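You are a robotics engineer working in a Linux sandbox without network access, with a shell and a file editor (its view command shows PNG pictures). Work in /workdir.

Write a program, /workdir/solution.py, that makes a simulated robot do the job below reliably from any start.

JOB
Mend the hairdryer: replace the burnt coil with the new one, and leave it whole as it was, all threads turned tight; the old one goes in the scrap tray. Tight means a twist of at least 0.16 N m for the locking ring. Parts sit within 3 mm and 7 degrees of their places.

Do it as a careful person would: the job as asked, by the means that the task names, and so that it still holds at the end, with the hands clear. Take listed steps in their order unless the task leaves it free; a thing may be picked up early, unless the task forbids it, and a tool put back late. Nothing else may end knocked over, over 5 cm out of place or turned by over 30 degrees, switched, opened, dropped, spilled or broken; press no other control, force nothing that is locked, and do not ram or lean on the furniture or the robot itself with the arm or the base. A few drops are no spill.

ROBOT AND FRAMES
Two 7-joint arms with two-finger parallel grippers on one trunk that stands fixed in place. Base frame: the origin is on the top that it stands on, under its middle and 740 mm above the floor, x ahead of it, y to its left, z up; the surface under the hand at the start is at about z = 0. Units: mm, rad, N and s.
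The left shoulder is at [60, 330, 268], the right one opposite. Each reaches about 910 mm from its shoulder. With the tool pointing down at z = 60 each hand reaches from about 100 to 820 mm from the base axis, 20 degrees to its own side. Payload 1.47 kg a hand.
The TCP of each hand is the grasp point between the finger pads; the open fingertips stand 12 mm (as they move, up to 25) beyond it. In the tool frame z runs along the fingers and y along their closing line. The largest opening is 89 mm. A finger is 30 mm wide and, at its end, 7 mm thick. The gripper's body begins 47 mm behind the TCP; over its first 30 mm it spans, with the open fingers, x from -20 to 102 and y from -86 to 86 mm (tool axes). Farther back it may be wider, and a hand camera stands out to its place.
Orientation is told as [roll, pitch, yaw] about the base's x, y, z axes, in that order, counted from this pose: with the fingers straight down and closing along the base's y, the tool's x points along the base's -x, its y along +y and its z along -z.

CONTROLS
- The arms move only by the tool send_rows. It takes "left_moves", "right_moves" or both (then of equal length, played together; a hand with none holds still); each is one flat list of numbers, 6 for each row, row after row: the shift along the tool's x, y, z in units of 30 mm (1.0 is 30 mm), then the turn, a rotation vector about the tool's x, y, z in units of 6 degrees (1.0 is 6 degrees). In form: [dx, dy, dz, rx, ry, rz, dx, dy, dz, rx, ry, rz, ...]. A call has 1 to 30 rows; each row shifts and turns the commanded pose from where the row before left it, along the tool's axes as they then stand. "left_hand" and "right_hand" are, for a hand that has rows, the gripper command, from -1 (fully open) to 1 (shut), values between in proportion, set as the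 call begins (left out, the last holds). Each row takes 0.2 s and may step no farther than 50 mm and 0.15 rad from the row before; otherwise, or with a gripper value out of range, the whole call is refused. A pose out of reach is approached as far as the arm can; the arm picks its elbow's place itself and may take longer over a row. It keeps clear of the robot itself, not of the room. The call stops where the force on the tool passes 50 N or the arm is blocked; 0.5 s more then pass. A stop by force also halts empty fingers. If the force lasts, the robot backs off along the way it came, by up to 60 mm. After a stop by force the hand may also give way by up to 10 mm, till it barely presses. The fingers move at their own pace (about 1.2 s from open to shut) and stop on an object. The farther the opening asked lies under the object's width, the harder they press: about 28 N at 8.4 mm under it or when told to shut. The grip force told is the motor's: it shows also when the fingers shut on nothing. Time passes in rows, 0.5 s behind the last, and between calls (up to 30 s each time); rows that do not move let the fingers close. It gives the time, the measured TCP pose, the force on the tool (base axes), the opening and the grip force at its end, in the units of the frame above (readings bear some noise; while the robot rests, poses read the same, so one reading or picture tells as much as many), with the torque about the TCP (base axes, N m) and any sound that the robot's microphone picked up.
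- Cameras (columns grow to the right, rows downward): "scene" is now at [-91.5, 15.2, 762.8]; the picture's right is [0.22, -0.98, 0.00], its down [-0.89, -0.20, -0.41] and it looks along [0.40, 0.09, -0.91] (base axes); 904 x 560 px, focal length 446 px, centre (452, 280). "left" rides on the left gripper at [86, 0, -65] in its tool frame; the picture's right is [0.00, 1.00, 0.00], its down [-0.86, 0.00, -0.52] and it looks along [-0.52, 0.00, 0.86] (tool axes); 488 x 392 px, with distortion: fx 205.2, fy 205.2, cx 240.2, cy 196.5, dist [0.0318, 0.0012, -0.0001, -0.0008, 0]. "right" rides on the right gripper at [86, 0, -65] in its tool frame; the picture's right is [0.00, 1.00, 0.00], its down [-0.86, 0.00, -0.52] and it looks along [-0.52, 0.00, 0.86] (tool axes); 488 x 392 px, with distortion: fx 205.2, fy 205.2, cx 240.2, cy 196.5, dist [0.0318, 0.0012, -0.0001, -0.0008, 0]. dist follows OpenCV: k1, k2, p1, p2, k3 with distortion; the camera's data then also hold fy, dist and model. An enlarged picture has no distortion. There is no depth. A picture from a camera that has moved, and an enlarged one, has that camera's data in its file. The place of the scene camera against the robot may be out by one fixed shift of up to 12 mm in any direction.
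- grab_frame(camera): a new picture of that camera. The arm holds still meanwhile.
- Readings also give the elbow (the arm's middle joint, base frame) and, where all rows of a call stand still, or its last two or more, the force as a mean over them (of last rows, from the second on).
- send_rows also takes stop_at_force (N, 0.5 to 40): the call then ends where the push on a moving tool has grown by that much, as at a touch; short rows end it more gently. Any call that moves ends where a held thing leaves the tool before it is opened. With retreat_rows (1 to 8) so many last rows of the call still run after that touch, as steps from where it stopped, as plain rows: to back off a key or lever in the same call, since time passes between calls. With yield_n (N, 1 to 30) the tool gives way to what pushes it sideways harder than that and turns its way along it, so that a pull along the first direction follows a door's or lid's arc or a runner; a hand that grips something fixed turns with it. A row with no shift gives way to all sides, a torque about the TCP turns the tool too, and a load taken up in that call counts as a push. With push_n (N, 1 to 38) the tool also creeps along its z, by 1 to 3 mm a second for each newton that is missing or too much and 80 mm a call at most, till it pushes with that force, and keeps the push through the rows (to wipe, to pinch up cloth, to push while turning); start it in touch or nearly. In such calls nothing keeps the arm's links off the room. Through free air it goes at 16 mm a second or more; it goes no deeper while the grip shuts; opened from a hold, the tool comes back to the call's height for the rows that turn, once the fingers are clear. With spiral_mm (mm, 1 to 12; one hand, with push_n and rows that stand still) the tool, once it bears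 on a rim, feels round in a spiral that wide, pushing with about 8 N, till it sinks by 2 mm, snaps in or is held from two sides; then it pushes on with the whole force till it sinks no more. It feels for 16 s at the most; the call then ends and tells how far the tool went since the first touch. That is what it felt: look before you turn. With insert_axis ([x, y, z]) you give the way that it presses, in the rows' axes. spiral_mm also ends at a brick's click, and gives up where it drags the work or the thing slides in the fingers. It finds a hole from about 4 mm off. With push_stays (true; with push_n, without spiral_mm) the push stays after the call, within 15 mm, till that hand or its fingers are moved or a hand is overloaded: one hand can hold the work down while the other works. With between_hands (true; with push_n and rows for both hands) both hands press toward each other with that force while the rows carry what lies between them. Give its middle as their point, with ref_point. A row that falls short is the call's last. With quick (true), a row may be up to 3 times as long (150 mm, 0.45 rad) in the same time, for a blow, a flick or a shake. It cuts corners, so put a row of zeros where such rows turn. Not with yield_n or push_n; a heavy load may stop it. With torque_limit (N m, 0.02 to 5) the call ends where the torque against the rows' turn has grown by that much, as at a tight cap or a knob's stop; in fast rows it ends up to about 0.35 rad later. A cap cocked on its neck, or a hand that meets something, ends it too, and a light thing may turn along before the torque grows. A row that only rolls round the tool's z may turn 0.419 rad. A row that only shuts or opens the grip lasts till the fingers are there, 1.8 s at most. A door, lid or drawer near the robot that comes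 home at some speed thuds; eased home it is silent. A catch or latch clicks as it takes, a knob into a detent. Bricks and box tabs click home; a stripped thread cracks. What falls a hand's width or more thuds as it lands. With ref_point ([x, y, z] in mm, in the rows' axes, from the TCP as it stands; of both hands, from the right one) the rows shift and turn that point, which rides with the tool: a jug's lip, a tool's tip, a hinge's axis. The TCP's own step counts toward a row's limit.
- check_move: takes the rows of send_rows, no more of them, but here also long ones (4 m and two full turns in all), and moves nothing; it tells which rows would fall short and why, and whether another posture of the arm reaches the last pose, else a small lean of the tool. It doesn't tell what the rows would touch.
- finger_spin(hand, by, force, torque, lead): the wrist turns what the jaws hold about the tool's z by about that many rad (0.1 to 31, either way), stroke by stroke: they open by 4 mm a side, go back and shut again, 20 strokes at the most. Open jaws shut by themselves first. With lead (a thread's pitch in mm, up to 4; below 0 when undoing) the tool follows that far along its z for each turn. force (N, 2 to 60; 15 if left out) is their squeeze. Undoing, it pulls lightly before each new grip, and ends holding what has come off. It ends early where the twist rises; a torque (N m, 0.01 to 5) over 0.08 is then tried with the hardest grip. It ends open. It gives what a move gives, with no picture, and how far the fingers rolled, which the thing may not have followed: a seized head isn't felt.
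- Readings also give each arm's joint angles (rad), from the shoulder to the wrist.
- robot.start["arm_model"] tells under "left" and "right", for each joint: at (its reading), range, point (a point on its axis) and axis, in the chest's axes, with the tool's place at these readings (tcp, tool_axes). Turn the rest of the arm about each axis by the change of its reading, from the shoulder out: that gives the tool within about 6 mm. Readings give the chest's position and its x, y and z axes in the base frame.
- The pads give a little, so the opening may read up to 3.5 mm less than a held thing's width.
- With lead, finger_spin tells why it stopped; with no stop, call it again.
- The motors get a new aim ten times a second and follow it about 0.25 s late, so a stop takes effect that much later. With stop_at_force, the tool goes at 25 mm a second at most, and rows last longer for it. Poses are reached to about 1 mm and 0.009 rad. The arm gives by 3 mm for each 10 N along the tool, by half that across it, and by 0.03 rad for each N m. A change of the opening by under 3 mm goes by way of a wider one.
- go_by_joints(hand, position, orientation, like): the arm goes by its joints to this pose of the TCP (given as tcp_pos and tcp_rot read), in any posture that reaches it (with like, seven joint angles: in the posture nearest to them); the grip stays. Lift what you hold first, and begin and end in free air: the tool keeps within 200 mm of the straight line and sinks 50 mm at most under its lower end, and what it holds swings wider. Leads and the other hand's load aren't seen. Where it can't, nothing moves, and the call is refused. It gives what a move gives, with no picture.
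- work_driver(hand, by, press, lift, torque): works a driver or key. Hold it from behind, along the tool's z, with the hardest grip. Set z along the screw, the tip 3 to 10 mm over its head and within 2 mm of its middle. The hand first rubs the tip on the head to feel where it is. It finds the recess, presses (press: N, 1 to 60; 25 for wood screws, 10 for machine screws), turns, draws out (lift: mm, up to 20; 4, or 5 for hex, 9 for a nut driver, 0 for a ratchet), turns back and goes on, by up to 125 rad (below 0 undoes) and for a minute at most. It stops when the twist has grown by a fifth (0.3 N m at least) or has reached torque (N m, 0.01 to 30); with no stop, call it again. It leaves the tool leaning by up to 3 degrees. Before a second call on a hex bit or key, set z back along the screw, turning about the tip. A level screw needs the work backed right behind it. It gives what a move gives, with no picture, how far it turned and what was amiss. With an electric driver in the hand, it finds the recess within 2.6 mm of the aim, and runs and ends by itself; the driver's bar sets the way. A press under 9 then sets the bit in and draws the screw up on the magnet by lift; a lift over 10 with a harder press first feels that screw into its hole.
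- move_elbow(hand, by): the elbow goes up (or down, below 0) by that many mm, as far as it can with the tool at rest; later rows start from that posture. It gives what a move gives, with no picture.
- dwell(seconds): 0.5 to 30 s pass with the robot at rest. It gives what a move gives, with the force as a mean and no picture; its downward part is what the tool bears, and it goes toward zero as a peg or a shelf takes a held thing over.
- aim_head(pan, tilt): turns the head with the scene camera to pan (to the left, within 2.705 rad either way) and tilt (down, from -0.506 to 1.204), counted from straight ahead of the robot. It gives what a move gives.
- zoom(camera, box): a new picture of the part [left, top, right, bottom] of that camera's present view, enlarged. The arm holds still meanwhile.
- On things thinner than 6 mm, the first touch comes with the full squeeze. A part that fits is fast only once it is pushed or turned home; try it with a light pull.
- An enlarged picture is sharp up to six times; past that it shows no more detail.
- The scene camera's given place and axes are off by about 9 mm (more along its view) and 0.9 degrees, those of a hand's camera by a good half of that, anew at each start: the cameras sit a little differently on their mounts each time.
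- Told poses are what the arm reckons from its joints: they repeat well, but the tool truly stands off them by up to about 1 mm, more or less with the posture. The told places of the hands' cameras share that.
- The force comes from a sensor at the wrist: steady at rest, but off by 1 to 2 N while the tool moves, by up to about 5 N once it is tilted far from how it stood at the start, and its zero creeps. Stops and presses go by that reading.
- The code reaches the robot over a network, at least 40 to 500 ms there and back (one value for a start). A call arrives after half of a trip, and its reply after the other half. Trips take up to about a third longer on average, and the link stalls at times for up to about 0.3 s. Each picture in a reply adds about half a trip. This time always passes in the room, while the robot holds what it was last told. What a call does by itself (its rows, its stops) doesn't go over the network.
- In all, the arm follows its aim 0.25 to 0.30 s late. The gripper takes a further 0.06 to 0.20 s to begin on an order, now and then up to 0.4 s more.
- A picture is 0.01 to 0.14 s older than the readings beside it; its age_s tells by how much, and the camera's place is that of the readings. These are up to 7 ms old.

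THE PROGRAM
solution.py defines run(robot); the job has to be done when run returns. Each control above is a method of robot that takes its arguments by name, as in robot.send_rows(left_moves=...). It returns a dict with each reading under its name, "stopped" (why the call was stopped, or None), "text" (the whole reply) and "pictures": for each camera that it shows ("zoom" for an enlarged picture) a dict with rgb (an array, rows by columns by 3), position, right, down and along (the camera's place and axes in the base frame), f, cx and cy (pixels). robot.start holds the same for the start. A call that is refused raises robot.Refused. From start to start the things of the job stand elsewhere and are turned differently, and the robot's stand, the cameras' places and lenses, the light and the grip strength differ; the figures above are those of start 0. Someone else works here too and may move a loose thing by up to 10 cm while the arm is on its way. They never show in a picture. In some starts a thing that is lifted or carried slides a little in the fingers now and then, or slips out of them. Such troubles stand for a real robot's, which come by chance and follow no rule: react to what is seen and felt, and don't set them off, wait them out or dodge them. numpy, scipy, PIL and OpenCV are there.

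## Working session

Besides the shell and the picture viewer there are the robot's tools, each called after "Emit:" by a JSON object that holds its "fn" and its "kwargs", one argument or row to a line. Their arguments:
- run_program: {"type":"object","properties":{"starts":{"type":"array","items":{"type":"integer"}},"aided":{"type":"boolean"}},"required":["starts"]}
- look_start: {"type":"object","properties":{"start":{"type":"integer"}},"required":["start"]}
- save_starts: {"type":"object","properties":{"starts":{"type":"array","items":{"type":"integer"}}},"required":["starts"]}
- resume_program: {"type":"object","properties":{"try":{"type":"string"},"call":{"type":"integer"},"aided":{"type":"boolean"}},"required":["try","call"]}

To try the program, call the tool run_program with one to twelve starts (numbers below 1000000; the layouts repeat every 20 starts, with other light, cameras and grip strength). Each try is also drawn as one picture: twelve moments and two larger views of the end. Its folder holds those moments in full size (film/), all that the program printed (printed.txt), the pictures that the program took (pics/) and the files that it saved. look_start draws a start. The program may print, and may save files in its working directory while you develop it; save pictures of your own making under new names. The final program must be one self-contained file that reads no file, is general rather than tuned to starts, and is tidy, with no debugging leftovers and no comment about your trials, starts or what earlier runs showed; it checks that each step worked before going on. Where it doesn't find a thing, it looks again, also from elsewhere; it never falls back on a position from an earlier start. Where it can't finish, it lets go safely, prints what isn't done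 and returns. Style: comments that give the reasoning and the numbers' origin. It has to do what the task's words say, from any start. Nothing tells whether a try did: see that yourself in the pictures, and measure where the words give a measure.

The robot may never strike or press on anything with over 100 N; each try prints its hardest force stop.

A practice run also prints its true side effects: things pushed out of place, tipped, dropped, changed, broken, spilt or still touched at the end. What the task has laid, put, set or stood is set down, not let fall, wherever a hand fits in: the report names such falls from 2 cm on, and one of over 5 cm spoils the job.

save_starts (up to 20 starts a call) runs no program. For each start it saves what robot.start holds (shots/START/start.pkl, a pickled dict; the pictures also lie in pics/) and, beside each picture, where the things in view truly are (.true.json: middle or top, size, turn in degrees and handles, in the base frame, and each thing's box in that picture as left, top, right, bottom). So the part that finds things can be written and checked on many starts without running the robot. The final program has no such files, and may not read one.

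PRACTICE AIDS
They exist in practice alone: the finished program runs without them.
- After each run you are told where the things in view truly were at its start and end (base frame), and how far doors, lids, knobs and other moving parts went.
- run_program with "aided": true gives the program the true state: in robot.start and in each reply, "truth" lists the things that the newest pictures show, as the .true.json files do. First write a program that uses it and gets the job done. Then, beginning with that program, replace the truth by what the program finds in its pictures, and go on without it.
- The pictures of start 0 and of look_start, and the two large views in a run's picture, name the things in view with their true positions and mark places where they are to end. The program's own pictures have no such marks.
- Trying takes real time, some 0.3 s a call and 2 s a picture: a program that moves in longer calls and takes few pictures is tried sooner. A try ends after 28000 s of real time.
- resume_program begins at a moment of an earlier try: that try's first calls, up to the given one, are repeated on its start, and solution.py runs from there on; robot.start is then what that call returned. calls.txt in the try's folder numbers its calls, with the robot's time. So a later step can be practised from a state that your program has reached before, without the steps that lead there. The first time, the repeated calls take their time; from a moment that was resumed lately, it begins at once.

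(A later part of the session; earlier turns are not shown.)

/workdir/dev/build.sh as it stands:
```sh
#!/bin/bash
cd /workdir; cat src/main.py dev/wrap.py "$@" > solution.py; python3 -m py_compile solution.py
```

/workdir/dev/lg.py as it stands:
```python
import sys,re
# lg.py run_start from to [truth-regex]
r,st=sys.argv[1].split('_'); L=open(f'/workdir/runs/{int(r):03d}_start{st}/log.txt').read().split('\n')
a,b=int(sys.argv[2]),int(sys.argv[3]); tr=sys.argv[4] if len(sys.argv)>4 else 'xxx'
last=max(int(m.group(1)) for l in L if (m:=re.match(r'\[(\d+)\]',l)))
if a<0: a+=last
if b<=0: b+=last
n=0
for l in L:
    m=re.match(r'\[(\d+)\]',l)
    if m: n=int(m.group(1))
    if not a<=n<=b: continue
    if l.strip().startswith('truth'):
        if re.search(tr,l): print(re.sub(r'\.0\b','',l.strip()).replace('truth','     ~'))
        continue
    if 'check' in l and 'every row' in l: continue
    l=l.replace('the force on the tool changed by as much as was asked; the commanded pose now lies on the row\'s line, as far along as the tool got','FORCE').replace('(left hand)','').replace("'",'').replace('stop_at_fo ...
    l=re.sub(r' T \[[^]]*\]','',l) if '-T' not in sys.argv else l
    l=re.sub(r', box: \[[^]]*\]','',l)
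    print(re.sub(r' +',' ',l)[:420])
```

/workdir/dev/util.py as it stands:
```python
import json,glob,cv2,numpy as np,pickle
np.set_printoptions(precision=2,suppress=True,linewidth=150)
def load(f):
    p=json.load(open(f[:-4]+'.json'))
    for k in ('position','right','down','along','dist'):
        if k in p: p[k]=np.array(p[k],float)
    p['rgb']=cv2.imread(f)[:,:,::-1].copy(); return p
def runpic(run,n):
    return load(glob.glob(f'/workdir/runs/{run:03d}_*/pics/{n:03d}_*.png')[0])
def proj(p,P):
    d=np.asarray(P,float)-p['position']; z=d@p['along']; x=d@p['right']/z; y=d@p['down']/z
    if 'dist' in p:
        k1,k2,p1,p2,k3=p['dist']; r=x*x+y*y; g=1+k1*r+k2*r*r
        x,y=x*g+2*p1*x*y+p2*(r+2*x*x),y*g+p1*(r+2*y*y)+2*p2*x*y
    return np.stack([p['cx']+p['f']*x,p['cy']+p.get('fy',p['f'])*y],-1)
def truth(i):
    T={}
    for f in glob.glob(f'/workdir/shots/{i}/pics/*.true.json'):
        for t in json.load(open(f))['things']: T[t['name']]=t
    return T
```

View /workdir/runs/064_start1025/film.png

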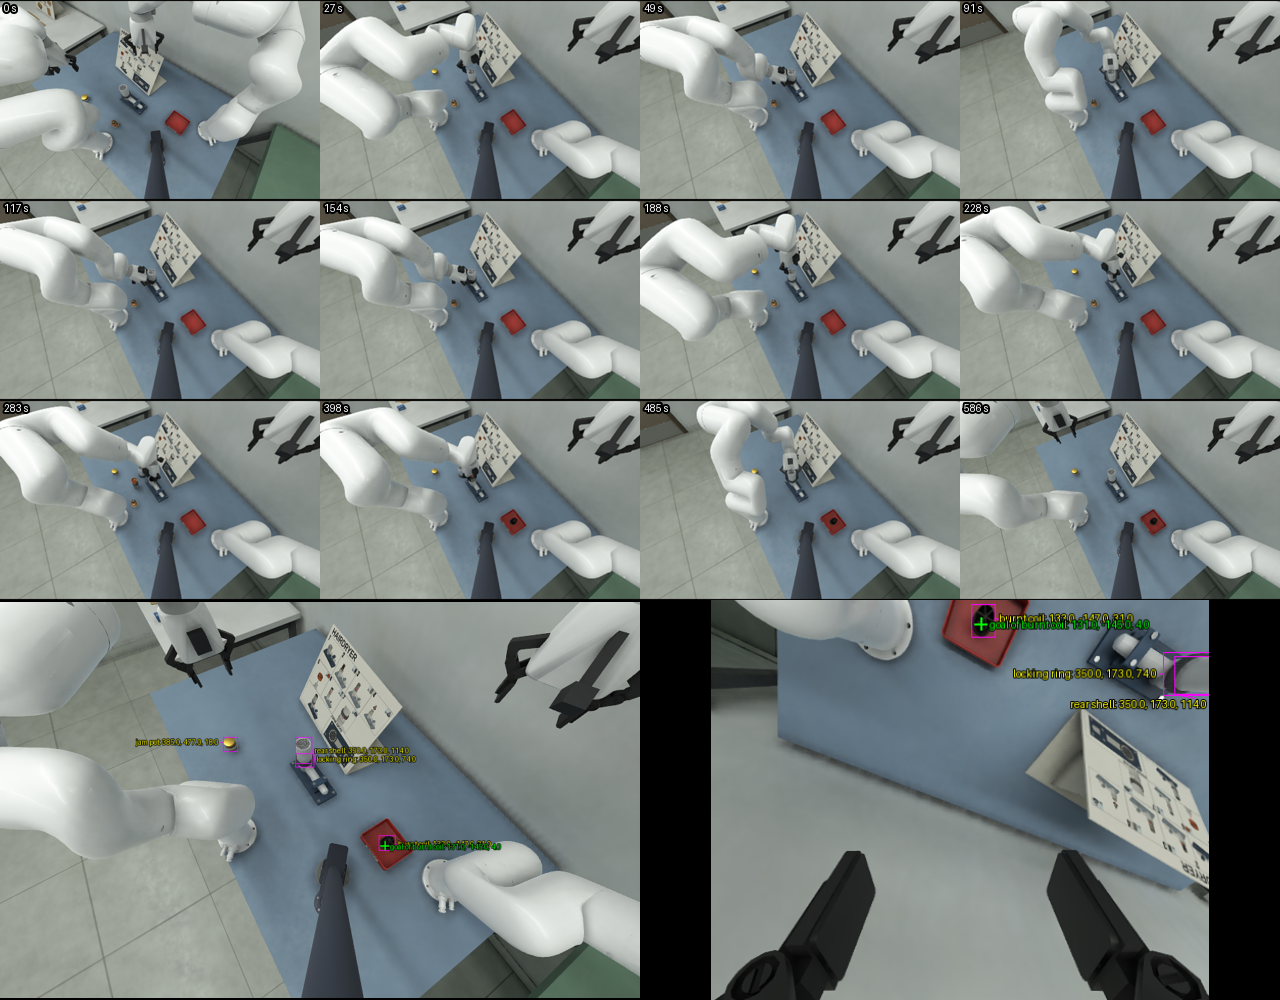

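```bash
cd /workdir && cat dev/t12.py | head -30; bash dev/build.sh dev/t8.py && tail -3 solution.py
```

```text
# ---- test: fan off first, then shield and motor fall on their way
def _test(robot):
    job = robot.job = Job(robot); bench, arm = job.bench, job.arm
    for name, step in job.steps()[:2]: step()
    rng = np.random.default_rng(int(robot.start['pictures']['scene']['rgb'].sum()) % 9973 + SEED)
    recover = job.recover
    def told(whole):
        log('TEST   fell', _state(robot)); recover(whole)
        log('TEST   found', [(p.name, bench.feet[p].round().tolist(), p in bench.toppled) for p in bench.parts_of(whole)], _state(robot))
    job.recover = told
    for k in range(ROUNDS):
        for p in bench.parts_of(STACK): del bench.feet[p]
        bench.feet[FANLESS], bench.feet[FAN] = np.r_[bench.axis, 49], np.r_[bench.axis, 130]
        job.carry(bench.find([FAN], [bench.feet[FAN]]), bench.free_spots(FAN))
        t = arm.reply['clock']
        try:
            early = rng.random() < 0.5
            robot.wide = 4
            robot.left = rng.uniform(50, 260) if early else None
            log('TEST', k, 'out', robot.left); job.persist(job.set_aside, STACK)
            robot.left = None if early else rng.uniform(25, 220)
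            log('TEST', k, 'in', robot.left); job.persist(job.fit, STACK)
        finally: log('TEST   ->', round(arm.reply['clock'] - t), 's', _state(robot))
ROUNDS, SEED = 2, 0
def print(*a): log('PRINT', *a)
def run(robot):
    try: _test(Dropper(Spy(robot)))
    except Exception as e:
    except Exception:
        log(traceback.format_exc()); builtins.print(traceback.format_exc()[-150:])
def print(*a): log('PRINT', *a)
```

Emit:
{"fn": "run_program", "kwargs": {
  "starts": [242,243,244,246,247,248,249,251],
  "aided": true
}}

```text
start 242: the program ran to its end; ended at 1004 s after 890 calls; force stops 0; side effects: none; picture: runs/065_start242/film.png
truly, at the start (base frame, mm): coil middle [221.0, 133.0, 27.0], turned -88.0 degrees; rear shell middle [421.0, 244.0, 114.0], turned -135.0 degrees; locking ring middle [421.0, 244.0, 74.0], turned -135.0 degrees; scrap top [305.0, 16.0, 4.0], turned 150.0 degrees; leaflet middle [511.0, -63.0, 133.0], turned -132.0 degrees; scrap tray middle [305.0, 16.0, 15.0], turned 150.0 degrees; jam pot middle [456.0, 548.0, 18.0], turned -149.0 degrees
truly, at the end (base frame, mm): heat shield middle [421.0, 243.0, 77.0], turned -102.0 degrees; fan motor middle [421.0, 243.0, 123.0], turned -32.0 degrees; fan wheel middle [422.0, 243.0, 138.0], turned 45.0 degrees; rear shell middle [472.0, 352.0, 39.0], turned -135.0 degrees; locking ring middle [472.0, 352.0, 9.0], turned -128.0 degrees; burnt coil middle [305.0, 13.0, 31.0], turned 165.0 degrees; scrap top [305.0, 16.0, 4.0], turned 150.0 degrees; scrap tray middle [305.0, 16.0, 15.0], turned 150.0 degrees; leaflet middle [511.0, -63.0, 133.0], turned -132.0 degrees; jam pot middle [456.0, 548.0, 18.0], turned -149.0 degrees

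start 243: the program ran to its end; ended at 539 s after 405 calls; force stops 0; side effects: none; picture: runs/065_start243/film.png
truly, at the start (base frame, mm): coil middle [278.0, 34.0, 27.0], turned 180.0 degrees; rear shell middle [385.0, 209.0, 114.0], turned -135.0 degrees; locking ring middle [385.0, 209.0, 74.0], turned -135.0 degrees; scrap top [166.0, -110.0, 4.0], turned -135.0 degrees; leaflet middle [588.0, -21.0, 133.0], turned -148.0 degrees; jam pot middle [421.0, 513.0, 18.0], turned -149.0 degrees
truly, at the end (base frame, mm): heat shield middle [386.0, 208.0, 77.0], turned -125.0 degrees; fan motor middle [386.0, 208.0, 123.0], turned -124.0 degrees; fan wheel middle [386.0, 208.0, 138.0], turned -110.0 degrees; rear shell middle [437.0, 317.0, 39.0], turned -134.0 degrees; locking ring middle [436.0, 317.0, 9.0], turned -134.0 degrees; burnt coil middle [167.0, -112.0, 31.0], turned -141.0 degrees; scrap top [166.0, -110.0, 4.0], turned -135.0 degrees; leaflet middle [588.0, -21.0, 133.0], turned -148.0 degrees; jam pot middle [421.0, 513.0, 18.0], turned -149.0 degrees; scrap tray middle [166.0, -110.0, 15.0], turned -135.0 degrees

start 244: the program ran to its end; ended at 929 s after 699 calls; force stops 0; side effects: none; picture: runs/065_start244/film.png
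truly, at the start (base frame, mm): coil middle [247.0, 193.0, 27.0], turned 3.0 degrees; rear shell middle [350.0, 173.0, 114.0], turned -135.0 degrees; locking ring middle [350.0, 173.0, 74.0], turned -135.0 degrees; scrap top [153.0, -96.0, 4.0], turned -144.0 degrees; leaflet middle [529.0, 16.0, 133.0], turned -150.0 degrees; jam pot middle [385.0, 477.0, 18.0], turned -149.0 degrees; scrap tray middle [153.0, -96.0, 15.0], turned -144.0 degrees
truly, at the end (base frame, mm): heat shield middle [351.0, 173.0, 77.0], turned -34.0 degrees; fan motor middle [351.0, 173.0, 123.0], turned -175.0 degrees; fan wheel middle [351.0, 173.0, 138.0], turned 116.0 degrees; rear shell middle [418.0, 272.0, 39.0], turned -135.0 degrees; locking ring middle [418.0, 272.0, 9.0], turned -134.0 degrees; burnt coil middle [154.0, -97.0, 31.0], turned -135.0 degrees; scrap top [153.0, -96.0, 4.0], turned -144.0 degrees; leaflet middle [529.0, 16.0, 133.0], turned -150.0 degrees; jam pot middle [385.0, 477.0, 18.0], turned -149.0 degrees; scrap tray middle [153.0, -96.0, 15.0], turned -144.0 degrees

start 246: the program ran to its end; ended at 571 s after 421 calls; force stops 0; side effects: none; picture: runs/065_start246/film.png
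truly, at the start (base frame, mm): coil middle [187.0, 110.0, 27.0], turned 132.0 degrees; rear shell middle [421.0, 244.0, 114.0], turned -135.0 degrees; locking ring middle [421.0, 244.0, 74.0], turned -135.0 degrees; scrap top [202.0, -74.0, 4.0], turned -135.0 degrees; leaflet middle [552.0, -12.0, 133.0], turned -137.0 degrees; jam pot middle [456.0, 548.0, 18.0], turned -149.0 degrees; scrap tray middle [202.0, -74.0, 15.0], turned -135.0 degrees
truly, at the end (base frame, mm): coil middle [421.0, 244.0, 72.0], turned 166.0 degrees; heat shield middle [420.0, 244.0, 77.0], turned 94.0 degrees; fan motor middle [491.0, 308.0, 19.0], turned -67.0 degrees; fan wheel middle [511.0, 314.0, 18.0], turned 103.0 degrees; rear shell middle [472.0, 354.0, 39.0], turned -135.0 degrees; locking ring middle [472.0, 355.0, 9.0], turned -133.0 degrees; burnt coil middle [203.0, -76.0, 31.0], turned -135.0 degrees; scrap top [202.0, -74.0, 4.0], turned -135.0 degrees; jam pot middle [461.0, 548.0, 18.0], turned -147.0 degrees; leaflet middle [552.0, -12.0, 133.0], turned -137.0 degrees
   raise Trouble(f"the {part.name} lies where the hand cannot take it")
<run_path>.Trouble: the motor with the fan lies where the hand cannot take it

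start 247: the program ran to its end; ended at 340 s after 255 calls; force stops 0; side effects: none; picture: runs/065_start247/film.png
truly, at the start (base frame, mm): coil middle [263.0, 186.0, 27.0], turned -51.0 degrees; rear shell middle [385.0, 209.0, 114.0], turned -135.0 degrees; locking ring middle [385.0, 209.0, 74.0], turned -135.0 degrees; scrap top [166.0, -110.0, 4.0], turned -135.0 degrees; leaflet middle [476.0, -91.0, 133.0], turned -132.0 degrees; jam pot middle [421.0, 513.0, 18.0], turned -149.0 degrees
truly, at the end (base frame, mm): coil middle [386.0, 208.0, 72.0], turned -15.0 degrees; heat shield middle [349.0, 267.0, 20.0], turned -135.0 degrees; fan motor middle [256.0, 340.0, 19.0], turned -87.0 degrees; fan wheel middle [241.0, 334.0, 18.0], turned -70.0 degrees; rear shell middle [435.0, 318.0, 39.0], turned -135.0 degrees; locking ring middle [435.0, 318.0, 9.0], turned -130.0 degrees; burnt coil middle [166.0, -111.0, 31.0], turned -135.0 degrees; scrap top [166.0, -110.0, 4.0], turned -135.0 degrees; jam pot middle [421.0, 513.0, 18.0], turned -149.0 degrees; leaflet middle [476.0, -91.0, 133.0], turned -132.0 degrees
ppled
    raise Trouble(f"the {part.name} lies where the hand cannot take it")
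<run_path>.Trouble: the heat shield lies where the hand cannot take it

start 248: the program ran to its end; ended at 953 s after 765 calls; force stops 0; side effects: none; picture: runs/065_start248/film.png
truly, at the start (base frame, mm): coil middle [200.0, 126.0, 27.0], turned -122.0 degrees; rear shell middle [421.0, 244.0, 114.0], turned -135.0 degrees; locking ring middle [421.0, 244.0, 74.0], turned -135.0 degrees; scrap top [202.0, -74.0, 4.0], turned -135.0 degrees; leaflet middle [510.0, -51.0, 133.0], turned -144.0 degrees; scrap tray middle [202.0, -74.0, 15.0], turned -135.0 degrees; jam pot middle [456.0, 548.0, 18.0], turned -149.0 degrees
truly, at the end (base frame, mm): heat shield middle [422.0, 244.0, 77.0], turned -120.0 degrees; fan motor middle [422.0, 244.0, 123.0], turned -162.0 degrees; fan wheel middle [422.0, 244.0, 138.0], turned -156.0 degrees; rear shell middle [472.0, 352.0, 39.0], turned -134.0 degrees; locking ring middle [472.0, 352.0, 9.0], turned -44.0 degrees; burnt coil middle [202.0, -75.0, 31.0], turned -135.0 degrees; scrap top [202.0, -74.0, 4.0], turned -135.0 degrees; leaflet middle [510.0, -52.0, 133.0], turned -144.0 degrees; jam pot middle [456.0, 548.0, 18.0], turned -149.0 degrees; scrap tray middle [202.0, -74.0, 15.0], turned -135.0 degrees

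start 249: the program ran to its end; ended at 731 s after 627 calls; force stops 0; side effects: none; picture: runs/065_start249/film.png
truly, at the start (base frame, mm): coil middle [375.0, -10.0, 27.0], turned 11.0 degrees; rear shell middle [350.0, 173.0, 114.0], turned -135.0 degrees; locking ring middle [350.0, 173.0, 74.0], turned -135.0 degrees; scrap top [131.0, -145.0, 4.0], turned -135.0 degrees; leaflet middle [510.0, -178.0, 133.0], turned -135.0 degrees; jam pot middle [385.0, 477.0, 18.0], turned -149.0 degrees
truly, at the end (base frame, mm): coil middle [351.0, 173.0, 72.0], turned 43.0 degrees; heat shield middle [404.0, 154.0, 34.0], turned -136.0 degrees; fan motor middle [576.0, 51.0, 13.0], turned -70.0 degrees; fan wheel middle [682.0, 70.0, 18.0], turned -180.0 degrees; rear shell middle [419.0, 271.0, 39.0], turned -135.0 degrees; locking ring middle [419.0, 271.0, 9.0], turned -134.0 degrees; burnt coil middle [131.0, -147.0, 31.0], turned -135.0 degrees; scrap top [131.0, -145.0, 4.0], turned -135.0 degrees; leaflet middle [511.0, -178.0, 133.0], turned -135.0 degrees
ine 783, in find
    raise Trouble(f"the {parts[-1].name} is not to be seen anywhere")
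<run_path>.Trouble: the heat shield is not to be seen anywhere

start 251: the program ran to its end; ended at 765 s after 573 calls; force stops 0; side effects: none; picture: runs/065_start251/film.png
truly, at the start (base frame, mm): coil middle [356.0, 107.0, 27.0], turned -141.0 degrees; rear shell middle [350.0, 244.0, 114.0], turned -135.0 degrees; locking ring middle [350.0, 244.0, 74.0], turned -135.0 degrees; scrap top [218.0, 7.0, 4.0], turned 152.0 degrees; scrap tray middle [218.0, 7.0, 15.0], turned 152.0 degrees; jam pot middle [385.0, 548.0, 18.0], turned -149.0 degrees; leaflet middle [599.0, 62.0, 133.0], turned -130.0 degrees
truly, at the end (base frame, mm): coil middle [351.0, 244.0, 72.0], turned -139.0 degrees; heat shield middle [350.0, 244.0, 77.0], turned -118.0 degrees; fan motor middle [483.0, 215.0, 13.0], turned -68.0 degrees; fan wheel middle [524.0, 212.0, 8.0], turned -117.0 degrees; rear shell middle [402.0, 352.0, 39.0], turned -136.0 degrees; locking ring middle [402.0, 352.0, 9.0], turned -128.0 degrees; burnt coil middle [218.0, 6.0, 31.0], turned 164.0 degrees; scrap top [218.0, 7.0, 4.0], turned 152.0 degrees; leaflet middle [599.0, 62.0, 133.0], turned -130.0 degrees; scrap tray middle [218.0, 7.0, 15.0], turned 152.0 degrees; jam pot middle [385.0, 548.0, 18.0], turned -149.0 degrees
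py", line 783, in find
    raise Trouble(f"the {parts[-1].name} is not to be seen anywhere")
<run_path>.Trouble: the motor is not to be seen anywhere
```

```bash
cd /workdir && for s in 242 243 244 246 247 248 249 251; do echo == $s; grep "^TEST\|^PRINT" runs/065_start$s/log.txt | cut -c1-250; done
```

```text
== 242
TEST 0 fit 182.3150148745234
TEST drop motor stack at [406. 272. 195.] wide 3
TEST   gap 30.5
PRINT Once more: the motor stack slipped from the fingers.
TEST   fell shield[149, 362, 21]t90  motor[394, 329, 23]t0  wheel[303, 518, 8]t0
TEST   found [('heat shield', [157.0, 361.0, 0.0], True), ('motor', [394.0, 328.0, 0.0], False), ('fan', [302.0, 518.0, 0.0], False)] shield[161, 363, 21]t90  motor[394, 329, 23]t0  wheel[303, 518, 8]t0
PRINT Once more: the jaws did not get hold of the heat shield.
TEST   fell shield[161, 363, 21]t90  motor[394, 329, 23]t0  wheel[303, 518, 8]t0
TEST   found [('heat shield', [158.0, 361.0, 0.0], True), ('motor', [393.0, 328.0, 0.0], False), ('fan', [302.0, 518.0, 0.0], False)] shield[161, 363, 21]t90  motor[394, 329, 23]t0  wheel[303, 518, 8]t0
PRINT Once more: the motor does not stand as it was put.
TEST   fell shield[421, 243, 77]t180  motor[421, 243, 123]t0  wheel[303, 518, 8]t0
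TEST   found [('shield with the motor', [420.0, 243.0, 49.0], False), ('fan', [302.0, 518.0, 0.0], False)] shield[421, 243, 77]t180  motor[421, 243, 123]t0  wheel[303, 518, 8]t0
TEST   -> 464 s shield[421, 243, 77]t180  motor[421, 243, 123]t0  wheel[421, 244, 138]t0
TEST 1 set_aside 292.1023913741902
TEST drop motor stack at [336. 328.  78.] wide 3
TEST   gap 40.0
TEST   -> 26 s shield[337, 328, 28]t180  motor[337, 328, 74]t0  wheel[338, 329, 89]t0
TEST 2 fit 25.63193997126643
TEST drop motor stack at [337. 328.  95.] wide 3
TEST   gap 36.5
PRINT Once more: the motor stack slipped from the fingers.
TEST   fell shield[353, 318, 28]t180  motor[354, 318, 74]t0  wheel[421, 245, 171]t1
TEST   found [('shield with the motor', [353.0, 317.0, 0.0], False), ('fan', [560.0, 256.0, 0.0], False)] shield[353, 318, 28]t180  motor[354, 318, 74]t0  wheel[562, 256, 8]t0
TEST   -> 112 s shield[421, 243, 77]t180  motor[421, 243, 123]t0  wheel[421, 243, 138]t0
TEST 3 set_aside 73.57694556251256
TEST drop motor stack at [421. 243. 195.] wide 3
TEST   gap 29.7
PRINT Once more: the motor stack slipped from the fingers.
TEST   fell shield[420, 244, 77]t180  motor[421, 243, 123]t0  wheel[421, 244, 138]t0
TEST   found [('motor stack', [420.0, 243.0, 49.0], False)] shield[420, 244, 77]t180  motor[421, 243, 123]t0  wheel[421, 244, 138]t0
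TEST   -> 56 s shield[336, 329, 28]t180  motor[336, 328, 74]t0  wheel[336, 329, 89]t0
TEST 4 fit 153.67245531633804
TEST drop motor stack at [381. 291. 175.] wide 3
TEST   gap 30.0
PRINT Once more: the motor stack slipped from the fingers.
TEST   fell shield[381, 292, 28]t180  motor[381, 291, 74]t0  wheel[382, 291, 89]t0
TEST   found [('motor stack', [381.0, 291.0, 0.0], False)] shield[381, 292, 28]t180  motor[381, 291, 74]t0  wheel[382, 291, 89]t0
TEST   -> 77 s shield[421, 243, 77]t180  motor[421, 243, 123]t0  wheel[422, 243, 138]t0
== 243
TEST 0 fit 313.0984285612126
TEST drop motor stack at [385. 210. 110.] wide 3
TEST   gap 40.7
TEST   -> 29 s shield[385, 209, 77]t0  motor[385, 209, 123]t0  wheel[386, 209, 138]t0
TEST 1 set_aside 225.6050667537766
TEST drop motor stack at [468. 187.  95.] wide 3
TEST   gap 36.3
PRINT Once more: the motor stack slipped from the fingers.
TEST   fell shield[499, 178, 28]t2  motor[502, 177, 75]t2  wheel[503, 177, 89]t3
TEST   found [('shield with the motor', [498.0, 180.0, 0.0], False), ('fan', [317.0, 308.0, 0.0], False)] shield[498, 178, 28]t0  motor[498, 179, 74]t0  wheel[314, 307, 8]t0
TEST   -> 50 s shield[498, 178, 28]t0  motor[498, 179, 74]t0  wheel[314, 307, 8]t0
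TEST 2 fit None
TEST   -> 50 s shield[386, 208, 77]t0  motor[386, 208, 123]t0  wheel[386, 209, 138]t0
TEST 3 set_aside 169.67235592638366
TEST drop motor stack at [452. 191. 165.] wide 3
TEST   gap 30.0
PRINT Once more: the motor stack slipped from the fingers.
TEST   fell shield[473, 182, 28]t0  motor[473, 182, 76]t13  wheel[476, 180, 90]t13
TEST   found [('motor stack', [478.0, 180.0, 0.0], False)] shield[478, 180, 28]t0  motor[478, 180, 74]t0  wheel[478, 181, 89]t0
TEST   -> 68 s shield[478, 180, 28]t0  motor[478, 180, 74]t0  wheel[478, 181, 89]t0
TEST 4 fit 91.81627364116801
TEST drop motor stack at [454. 189. 135.] wide 3
TEST   gap 30.0
PRINT Once more: the motor stack slipped from the fingers.
TEST   fell shield[456, 188, 28]t0  motor[456, 187, 74]t0  wheel[456, 187, 89]t0
TEST   found [('motor stack', [456.0, 188.0, 0.0], False)] shield[457, 188, 28]t0  motor[456, 187, 74]t0  wheel[456, 187, 89]t0
TEST   -> 63 s shield[386, 208, 77]t0  motor[386, 208, 123]t0  wheel[386, 208, 138]t0
== 244
TEST 0 fit 229.65278261659563
TEST drop motor stack at [347. 190. 195.] wide 3
TEST   gap 29.6
PRINT Once more: the motor stack slipped from the fingers.
TEST   fell shield[241, 246, 21]t90  motor[222, 366, 23]t0  wheel[222, 367, 38]t0
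TEST   found [('heat shield', [241.0, 247.0, 0.0], True), ('motor with the fan', [223.0, 367.0, 0.0], False)] shield[241, 246, 21]t90  motor[222, 366, 23]t0  wheel[222, 367, 38]t0
PRINT Once more: the motor with the fan met something on its way down.
TEST   fell shield[351, 174, 77]t0  motor[298, 281, 23]t0  wheel[298, 282, 38]t0
TEST   found [('heat shield', [351.0, 174.0, 49.0], False), ('motor with the fan', [298.0, 282.0, 0.0], False)] shield[351, 174, 77]t0  motor[298, 281, 23]t0  wheel[298, 282, 38]t0
PRINT Once more: the motor with the fan slipped from the fingers.
TEST   fell shield[351, 174, 77]t0  motor[308, 253, 23]t0  wheel[201, 241, 18]t90
TEST   found [('heat shield', [351.0, 174.0, 49.0], False), ('motor', [309.0, 253.0, 0.0], False), ('fan', [203.0, 240.0, 0.0], True)] shield[351, 174, 77]t0  motor[308, 253, 23]t0  wheel[201, 240, 18]t90
TEST   -> 388 s shield[351, 174, 77]t0  motor[351, 174, 123]t0  wheel[352, 174, 138]t180
TEST 1 set_aside 228.05086583908817
TEST drop motor stack at [319. 253. 110.] wide 3
TEST   gap 36.4
PRINT Once more: the motor stack slipped from the fingers.
TEST   fell shield[320, 265, 32]t21  motor[308, 277, 76]t21  wheel[303, 281, 90]t159
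TEST   found [('shield with the motor', [330.0, 256.0, 0.0], False), ('fan', [331.0, 373.0, 0.0], False)] shield[329, 256, 28]t0  motor[329, 256, 74]t0  wheel[333, 374, 8]t180
TEST   -> 56 s shield[329, 256, 28]t0  motor[329, 256, 74]t0  wheel[333, 374, 8]t180
TEST 2 fit None
PRINT Once more: the fan is no longer where it was.
TEST   fell shield[350, 174, 77]t0  motor[350, 173, 123]t0  wheel[297, 285, 8]t180
TEST   found [('shield with the motor', [351.0, 174.0, 49.0], False), ('fan', [298.0, 285.0, 0.0], False)] shield[350, 174, 77]t0  motor[350, 173, 123]t0  wheel[297, 285, 8]t180
TEST   -> 81 s shield[350, 174, 77]t0  motor[350, 173, 123]t0  wheel[350, 173, 138]t180
TEST 3 set_aside 221.3539874441005
TEST drop motor stack at [319. 252. 110.] wide 3
TEST   gap 38.1
PRINT Once more: the motor stack slipped from the fingers.
TEST   fell shield[315, 267, 31]t14  motor[307, 276, 76]t14  wheel[304, 279, 90]t166
TEST   found [('shield with the motor', [320.0, 262.0, 0.0], False), ('fan', [331.0, 373.0, 0.0], False)] shield[319, 261, 28]t0  motor[319, 261, 74]t0  wheel[333, 372, 8]t180
TEST   -> 56 s shield[319, 261, 28]t0  motor[319, 261, 74]t0  wheel[333, 372, 8]t180
TEST 4 fit None
TEST   -> 50 s shield[351, 173, 77]t0  motor[351, 173, 123]t0  wheel[351, 173, 138]t180
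== 246
PRINT Once more: the new coil is no longer where it was.
TEST 0 fit 277.89993469576575
TEST drop motor stack at [420. 244. 139.] wide 3
TEST   gap 38.0
PRINT Once more: the motor stack slipped from the fingers.
TEST   fell shield[421, 244, 77]t0  motor[421, 243, 123]t0  wheel[421, 243, 138]t0
TEST   found [('shield with the motor', [420.0, 244.0, 49.0], False), ('fan', [351.0, 343.0, 0.0], False)] shield[421, 244, 77]t0  motor[420, 243, 123]t0  wheel[350, 342, 8]t0
TEST   -> 78 s shield[421, 244, 77]t0  motor[421, 244, 123]t0  wheel[421, 244, 138]t0
TEST 1 set_aside 257.2850524452375
TEST drop motor stack at [361. 333.  95.] wide 3
TEST   gap 29.9
PRINT Once more: the motor stack slipped from the fingers.
TEST   fell shield[423, 490, 21]t90  motor[491, 308, 19]t94  wheel[511, 314, 18]t90
TEST   found [('heat shield', [426.0, 512.0, 0.0], True), ('motor with the fan', [477.0, 307.0, 0.0], True)] shield[427, 512, 20]t90  motor[491, 308, 19]t94  wheel[511, 314, 18]t90
TEST   -> 132 s shield[427, 512, 20]t90  motor[491, 308, 19]t94  wheel[511, 314, 18]t90
TEST 2 fit None
TEST   -> 64 s shield[420, 244, 77]t180  motor[491, 308, 19]t94  wheel[511, 314, 18]t90
== 247
TEST 0 fit 167.2490873716986
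TEST drop motor stack at [364. 250. 185.] wide 3
TEST   gap 29.7
PRINT Once more: the motor stack slipped from the fingers.
TEST   fell shield[349, 267, 20]t90  motor[256, 340, 19]t94  wheel[241, 334, 18]t90
TEST   found [('heat shield', [348.0, 268.0, 0.0], True), ('motor with the fan', [271.0, 346.0, 0.0], True)] shield[349, 267, 20]t90  motor[256, 340, 19]t94  wheel[241, 334, 18]t90
TEST   -> 55 s shield[349, 267, 20]t90  motor[256, 340, 19]t94  wheel[241, 334, 18]t90
== 248
TEST 0 fit 151.47774099996855
TEST drop motor stack at [479. 228. 175.] wide 3
TEST   gap 30.0
PRINT Once more: the motor stack slipped from the fingers.
TEST   fell shield[497, 193, 21]t90  motor[562, 135, 19]t94  wheel[571, 122, 18]t91
TEST   found [('heat shield', [496.0, 192.0, 0.0], True), ('motor with the fan', [552.0, 148.0, 0.0], True)] shield[497, 193, 21]t90  motor[562, 135, 19]t94  wheel[571, 122, 18]t91
PRINT Once more: the jaws did not get hold of the heat shield.
TEST   fell shield[348, 332, 21]t90  motor[562, 135, 19]t94  wheel[571, 122, 18]t91
TEST   found [('heat shield', [347.0, 332.0, 0.0], True), ('motor with the fan', [552.0, 148.0, 0.0], True)] shield[348, 332, 21]t90  motor[562, 135, 19]t94  wheel[571, 122, 18]t91
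TEST   -> 319 s shield[421, 243, 77]t0  motor[420, 244, 123]t0  wheel[420, 244, 138]t0
TEST 1 set_aside 106.66846847003671
TEST drop motor stack at [436. 239. 195.] wide 3
TEST   gap 29.7
PRINT Once more: the motor stack slipped from the fingers.
TEST   fell shield[383, 106, 21]t91  motor[561, 214, 19]t94  wheel[576, 212, 19]t94
TEST   found [('heat shield', [376.0, 107.0, 0.0], True), ('motor with the fan', [543.0, 214.0, 0.0], True)] shield[377, 107, 20]t90  motor[561, 214, 19]t94  wheel[576, 212, 19]t94
TEST   -> 106 s shield[377, 107, 20]t90  motor[561, 214, 19]t94  wheel[576, 212, 19]t94
TEST 2 fit None
TEST   -> 173 s shield[421, 245, 77]t0  motor[420, 245, 123]t0  wheel[420, 246, 138]t0
TEST 3 set_aside 185.84521757135408
TEST drop motor stack at [482. 204. 142.] wide 3
TEST   gap 29.7
PRINT Once more: the motor stack slipped from the fingers.
TEST   fell shield[484, 202, 28]t0  motor[484, 202, 74]t0  wheel[483, 203, 89]t0
TEST   found [('motor stack', [483.0, 202.0, 0.0], False)] shield[484, 202, 28]t0  motor[484, 202, 74]t0  wheel[484, 203, 89]t0
TEST   -> 40 s shield[484, 202, 28]t0  motor[484, 202, 74]t0  wheel[484, 203, 89]t0
TEST 4 fit 318.28212001783754
TEST   -> 31 s shield[422, 244, 77]t0  motor[422, 244, 123]t0  wheel[422, 244, 138]t0
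== 249
TEST 0 fit 176.78416806009648
TEST drop motor stack at [382. 159. 195.] wide 3
TEST   gap 30.2
PRINT Once more: the motor stack slipped from the fingers.
TEST   fell shield[404, 154, 34]t43  motor[576, 51, 13]t112  wheel[682, 70, 18]t90
TEST   -> 446 s shield[404, 154, 34]t43  motor[576, 51, 13]t112  wheel[682, 70, 18]t90
== 251
PRINT Once more: the new coil is no longer where it was.
TEST 0 fit 208.0839313465091
TEST drop motor stack at [367. 239. 195.] wide 3
TEST   gap 30.0
PRINT Once more: the motor stack slipped from the fingers.
TEST   fell shield[426, 230, 21]t90  motor[483, 215, 13]t112  wheel[524, 212, 8]t180
TEST   found [('heat shield', [425.0, 229.0, 0.0], True), ('motor', [474.0, 201.0, 0.0], True), ('fan', [523.0, 211.0, 0.0], False)] shield[426, 230, 21]t90  motor[483, 215, 13]t112  wheel[524, 212, 8]t180
TEST   -> 460 s shield[350, 244, 77]t0  motor[483, 215, 13]t112  wheel[524, 212, 8]t180
```

```bash
cd /workdir && n=$(grep -B3 "^TEST   found" runs/065_start251/log.txt | grep -o "^\[[0-9]*" | tail -1| tr -d '['); echo $n; python3 dev/lg.py 065_251 $((n-30)) $((n+150)) | grep -v "^\[[0-9]*\] check" | cut -c1-200 | awk 'NR<60 || /MOTOR_SIDE|DISC|PRINT|TEST|find/' | head -150
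```

```text
(no output)
```

```bash
cd /workdir && cat dev/ds.py; ls runs/065_start251/pics | sed -n 1,200p | tr '\n' ' ' | cut -c1-2500
```

```text
"""Pictures of a run with the truth that was logged beside them."""
import sys,re; sys.path.insert(0,'/workdir/dev')
from util import *
def shots(d):
    d='/workdir/runs/'+d
    L=open(d+'/log.txt').read().split('\n')
    zs=sorted(glob.glob(d+'/pics/*_zoom.png'),key=lambda f:int(f.split('/')[-1].split('_')[0]))
    k=-1; cur=None; out=[]
    for l in L:
        if m:=re.match(r'\[(\d+)\] zoom (\S+) .*camera\': \'(\w+)',l):
            k+=1; cur=dict(n=int(m[1]),ctx=m[2],cam=m[3],f=zs[k] if k<len(zs) else None,truth={},match=[]); out.append(cur)
        elif l.startswith('['): cur=None
        elif cur and (m:=re.match(r'\s+truth (.*?) (\[.*?\]) (\[.*?\]) yaw (\S+) tilt (\S+)',l)): cur['truth'][m[1]]=(np.array(eval(m[2])),eval(m[4]),eval(m[5]))
        elif cur and l.strip().startswith('match'): cur['match'].append(l.strip())
    return out
def crop(f,P,r,W=320,label=''):
    p=load(f); uv=proj(p,P); d=(np.array(P)-p['position'])@p['along']; h=r*p['f']/d
    H_,W_=p['rgb'].shape[:2]
    if not(0<uv[0]<W_ and 0<uv[1]<H_): return None
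    M=np.array([[W/2/h,0,W/2-uv[0]*W/2/h],[0,W/2/h,W/2-uv[1]*W/2/h]])
    im=cv2.warpAffine(p['rgb'],M,(W,W),flags=cv2.INTER_CUBIC)[:,:,::-1].copy()
    cv2.putText(im,label,(4,16),0,0.5,(0,255,255),1); return im
def sheet(ims,cols):
    ims=[i for i in ims if i is not None]
    while len(ims)%cols: ims.append(ims[0]*0)
    cv2.imwrite('/workdir/pics/m.png',np.vstack([np.hstack(ims[k:k+cols]) for k in range(0,len(ims),cols)]))
000_left.json 000_left.png 000_right.json 000_right.png 000_scene.json 000_scene.png 009_scene.json 009_scene.png 010_zoom.json 010_zoom.png 014_zoom.json 014_zoom.png 017_zoom.json 017_zoom.png 021_zoom.json 021_zoom.png 025_scene.json 025_scene.png 026_zoom.json 026_zoom.png 027_zoom.json 027_zoom.png 110_scene.json 110_scene.png 111_zoom.json 111_zoom.png 112_zoom.json 112_zoom.png 115_zoom.json 115_zoom.png 120_zoom.json 120_zoom.png 133_zoom.json 133_zoom.png 136_zoom.json 136_zoom.png 142_zoom.json 142_zoom.png 154_zoom.json 154_zoom.png 158_left.json 158_left.png 161_zoom.json 161_zoom.png 166_zoom.json 166_zoom.png 178_zoom.json 178_zoom.png 182_left.json 182_left.png 185_zoom.json 185_zoom.png 188_zoom.json 188_zoom.png 193_zoom.json 193_zoom.png 196_zoom.json 196_zoom.png 199_zoom.json 199_zoom.png 203_zoom.json 203_zoom.png 206_zoom.json 206_zoom.png 211_zoom.json 211_zoom.png 223_zoom.json 223_zoom.png 226_zoom.json 226_zoom.png 232_zoom.json 232_zoom.png 241_scene.json 241_scene.png 242_left.json 242_left.png 245_zoom.json 245_zoom.png 248_zoom.json 248_zoom.png 251_zoom.json 251_zoom.png 254_zoom.json 254_zoom.png 257_zoom.json 257_zoom.png 260_zoom.json 260_zoom.png 263_zoom.json 263_zoom.png 266_zoom.json 266_zoom.png 269_zoom.json 269_zoom.png 273_zoom.json 273_zoom.png 276_zoom.json 276_zoom.png 279_zoom.json 279_zoom.png 282_zoom.json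 282_zoom.png 286_zoom.json 286_zoom.png 287_zoom.json 287_zoom.png 290_zoom.json 290_zoom.png 293_zoom.json 293_zoom.png 297_zoom.json 297_zoom.png 300_zoom.json 300_zoom.png 303_zoom.json 303_zoom.png 306_zoom.json 306_zoom.png 309_zoom.json 309_zoom.png 312_zoom.json 312_zoom.png 315_zoom.json 315_zoom.png 319_zoom.json 319_zoom.png 322_zoom.json 322_zoom.png 325_zoom.json 325_zoom.png 328_zoom.json 328_zoom.png 331_zoom.json 331_zoom.png 335_zoom.json 335_zoom.png 340_scene.json 340_scene.png 341_zoom.json 341_zoom.png 342_zoom.json 342_zoom.png 343_zoom.json 343_zoom.png 344_zoom.json 344_zoom.png 345_zoom.json 345_zoom.png 346_zoom.json 346_zoom.png 347_zoom.json 347_zoom.png 348_zoom.json 348_zoom.png 349_zoom.json 349_zoom.png 350_zoom.json 350_zoom.png 351_zoom.json 351_zoom.png 352_zoom.json 352_zoom.png 355_zoom.json 355_zoom.png 359_zoom.json 359_zoom.png 362_zoom.json 362_zoom.png 365_zoom.json 365_zoom.png 369_zoom.json 369_zoom.png 370_zoom.json 370_zoom.png 371_scene.json 371_scene.png 372_left.json 372_left.png 375_zoom.json 375_zoom.png 376_zoom.json 376_zoom.png 377_zoom.json 377_zoom.png 
```

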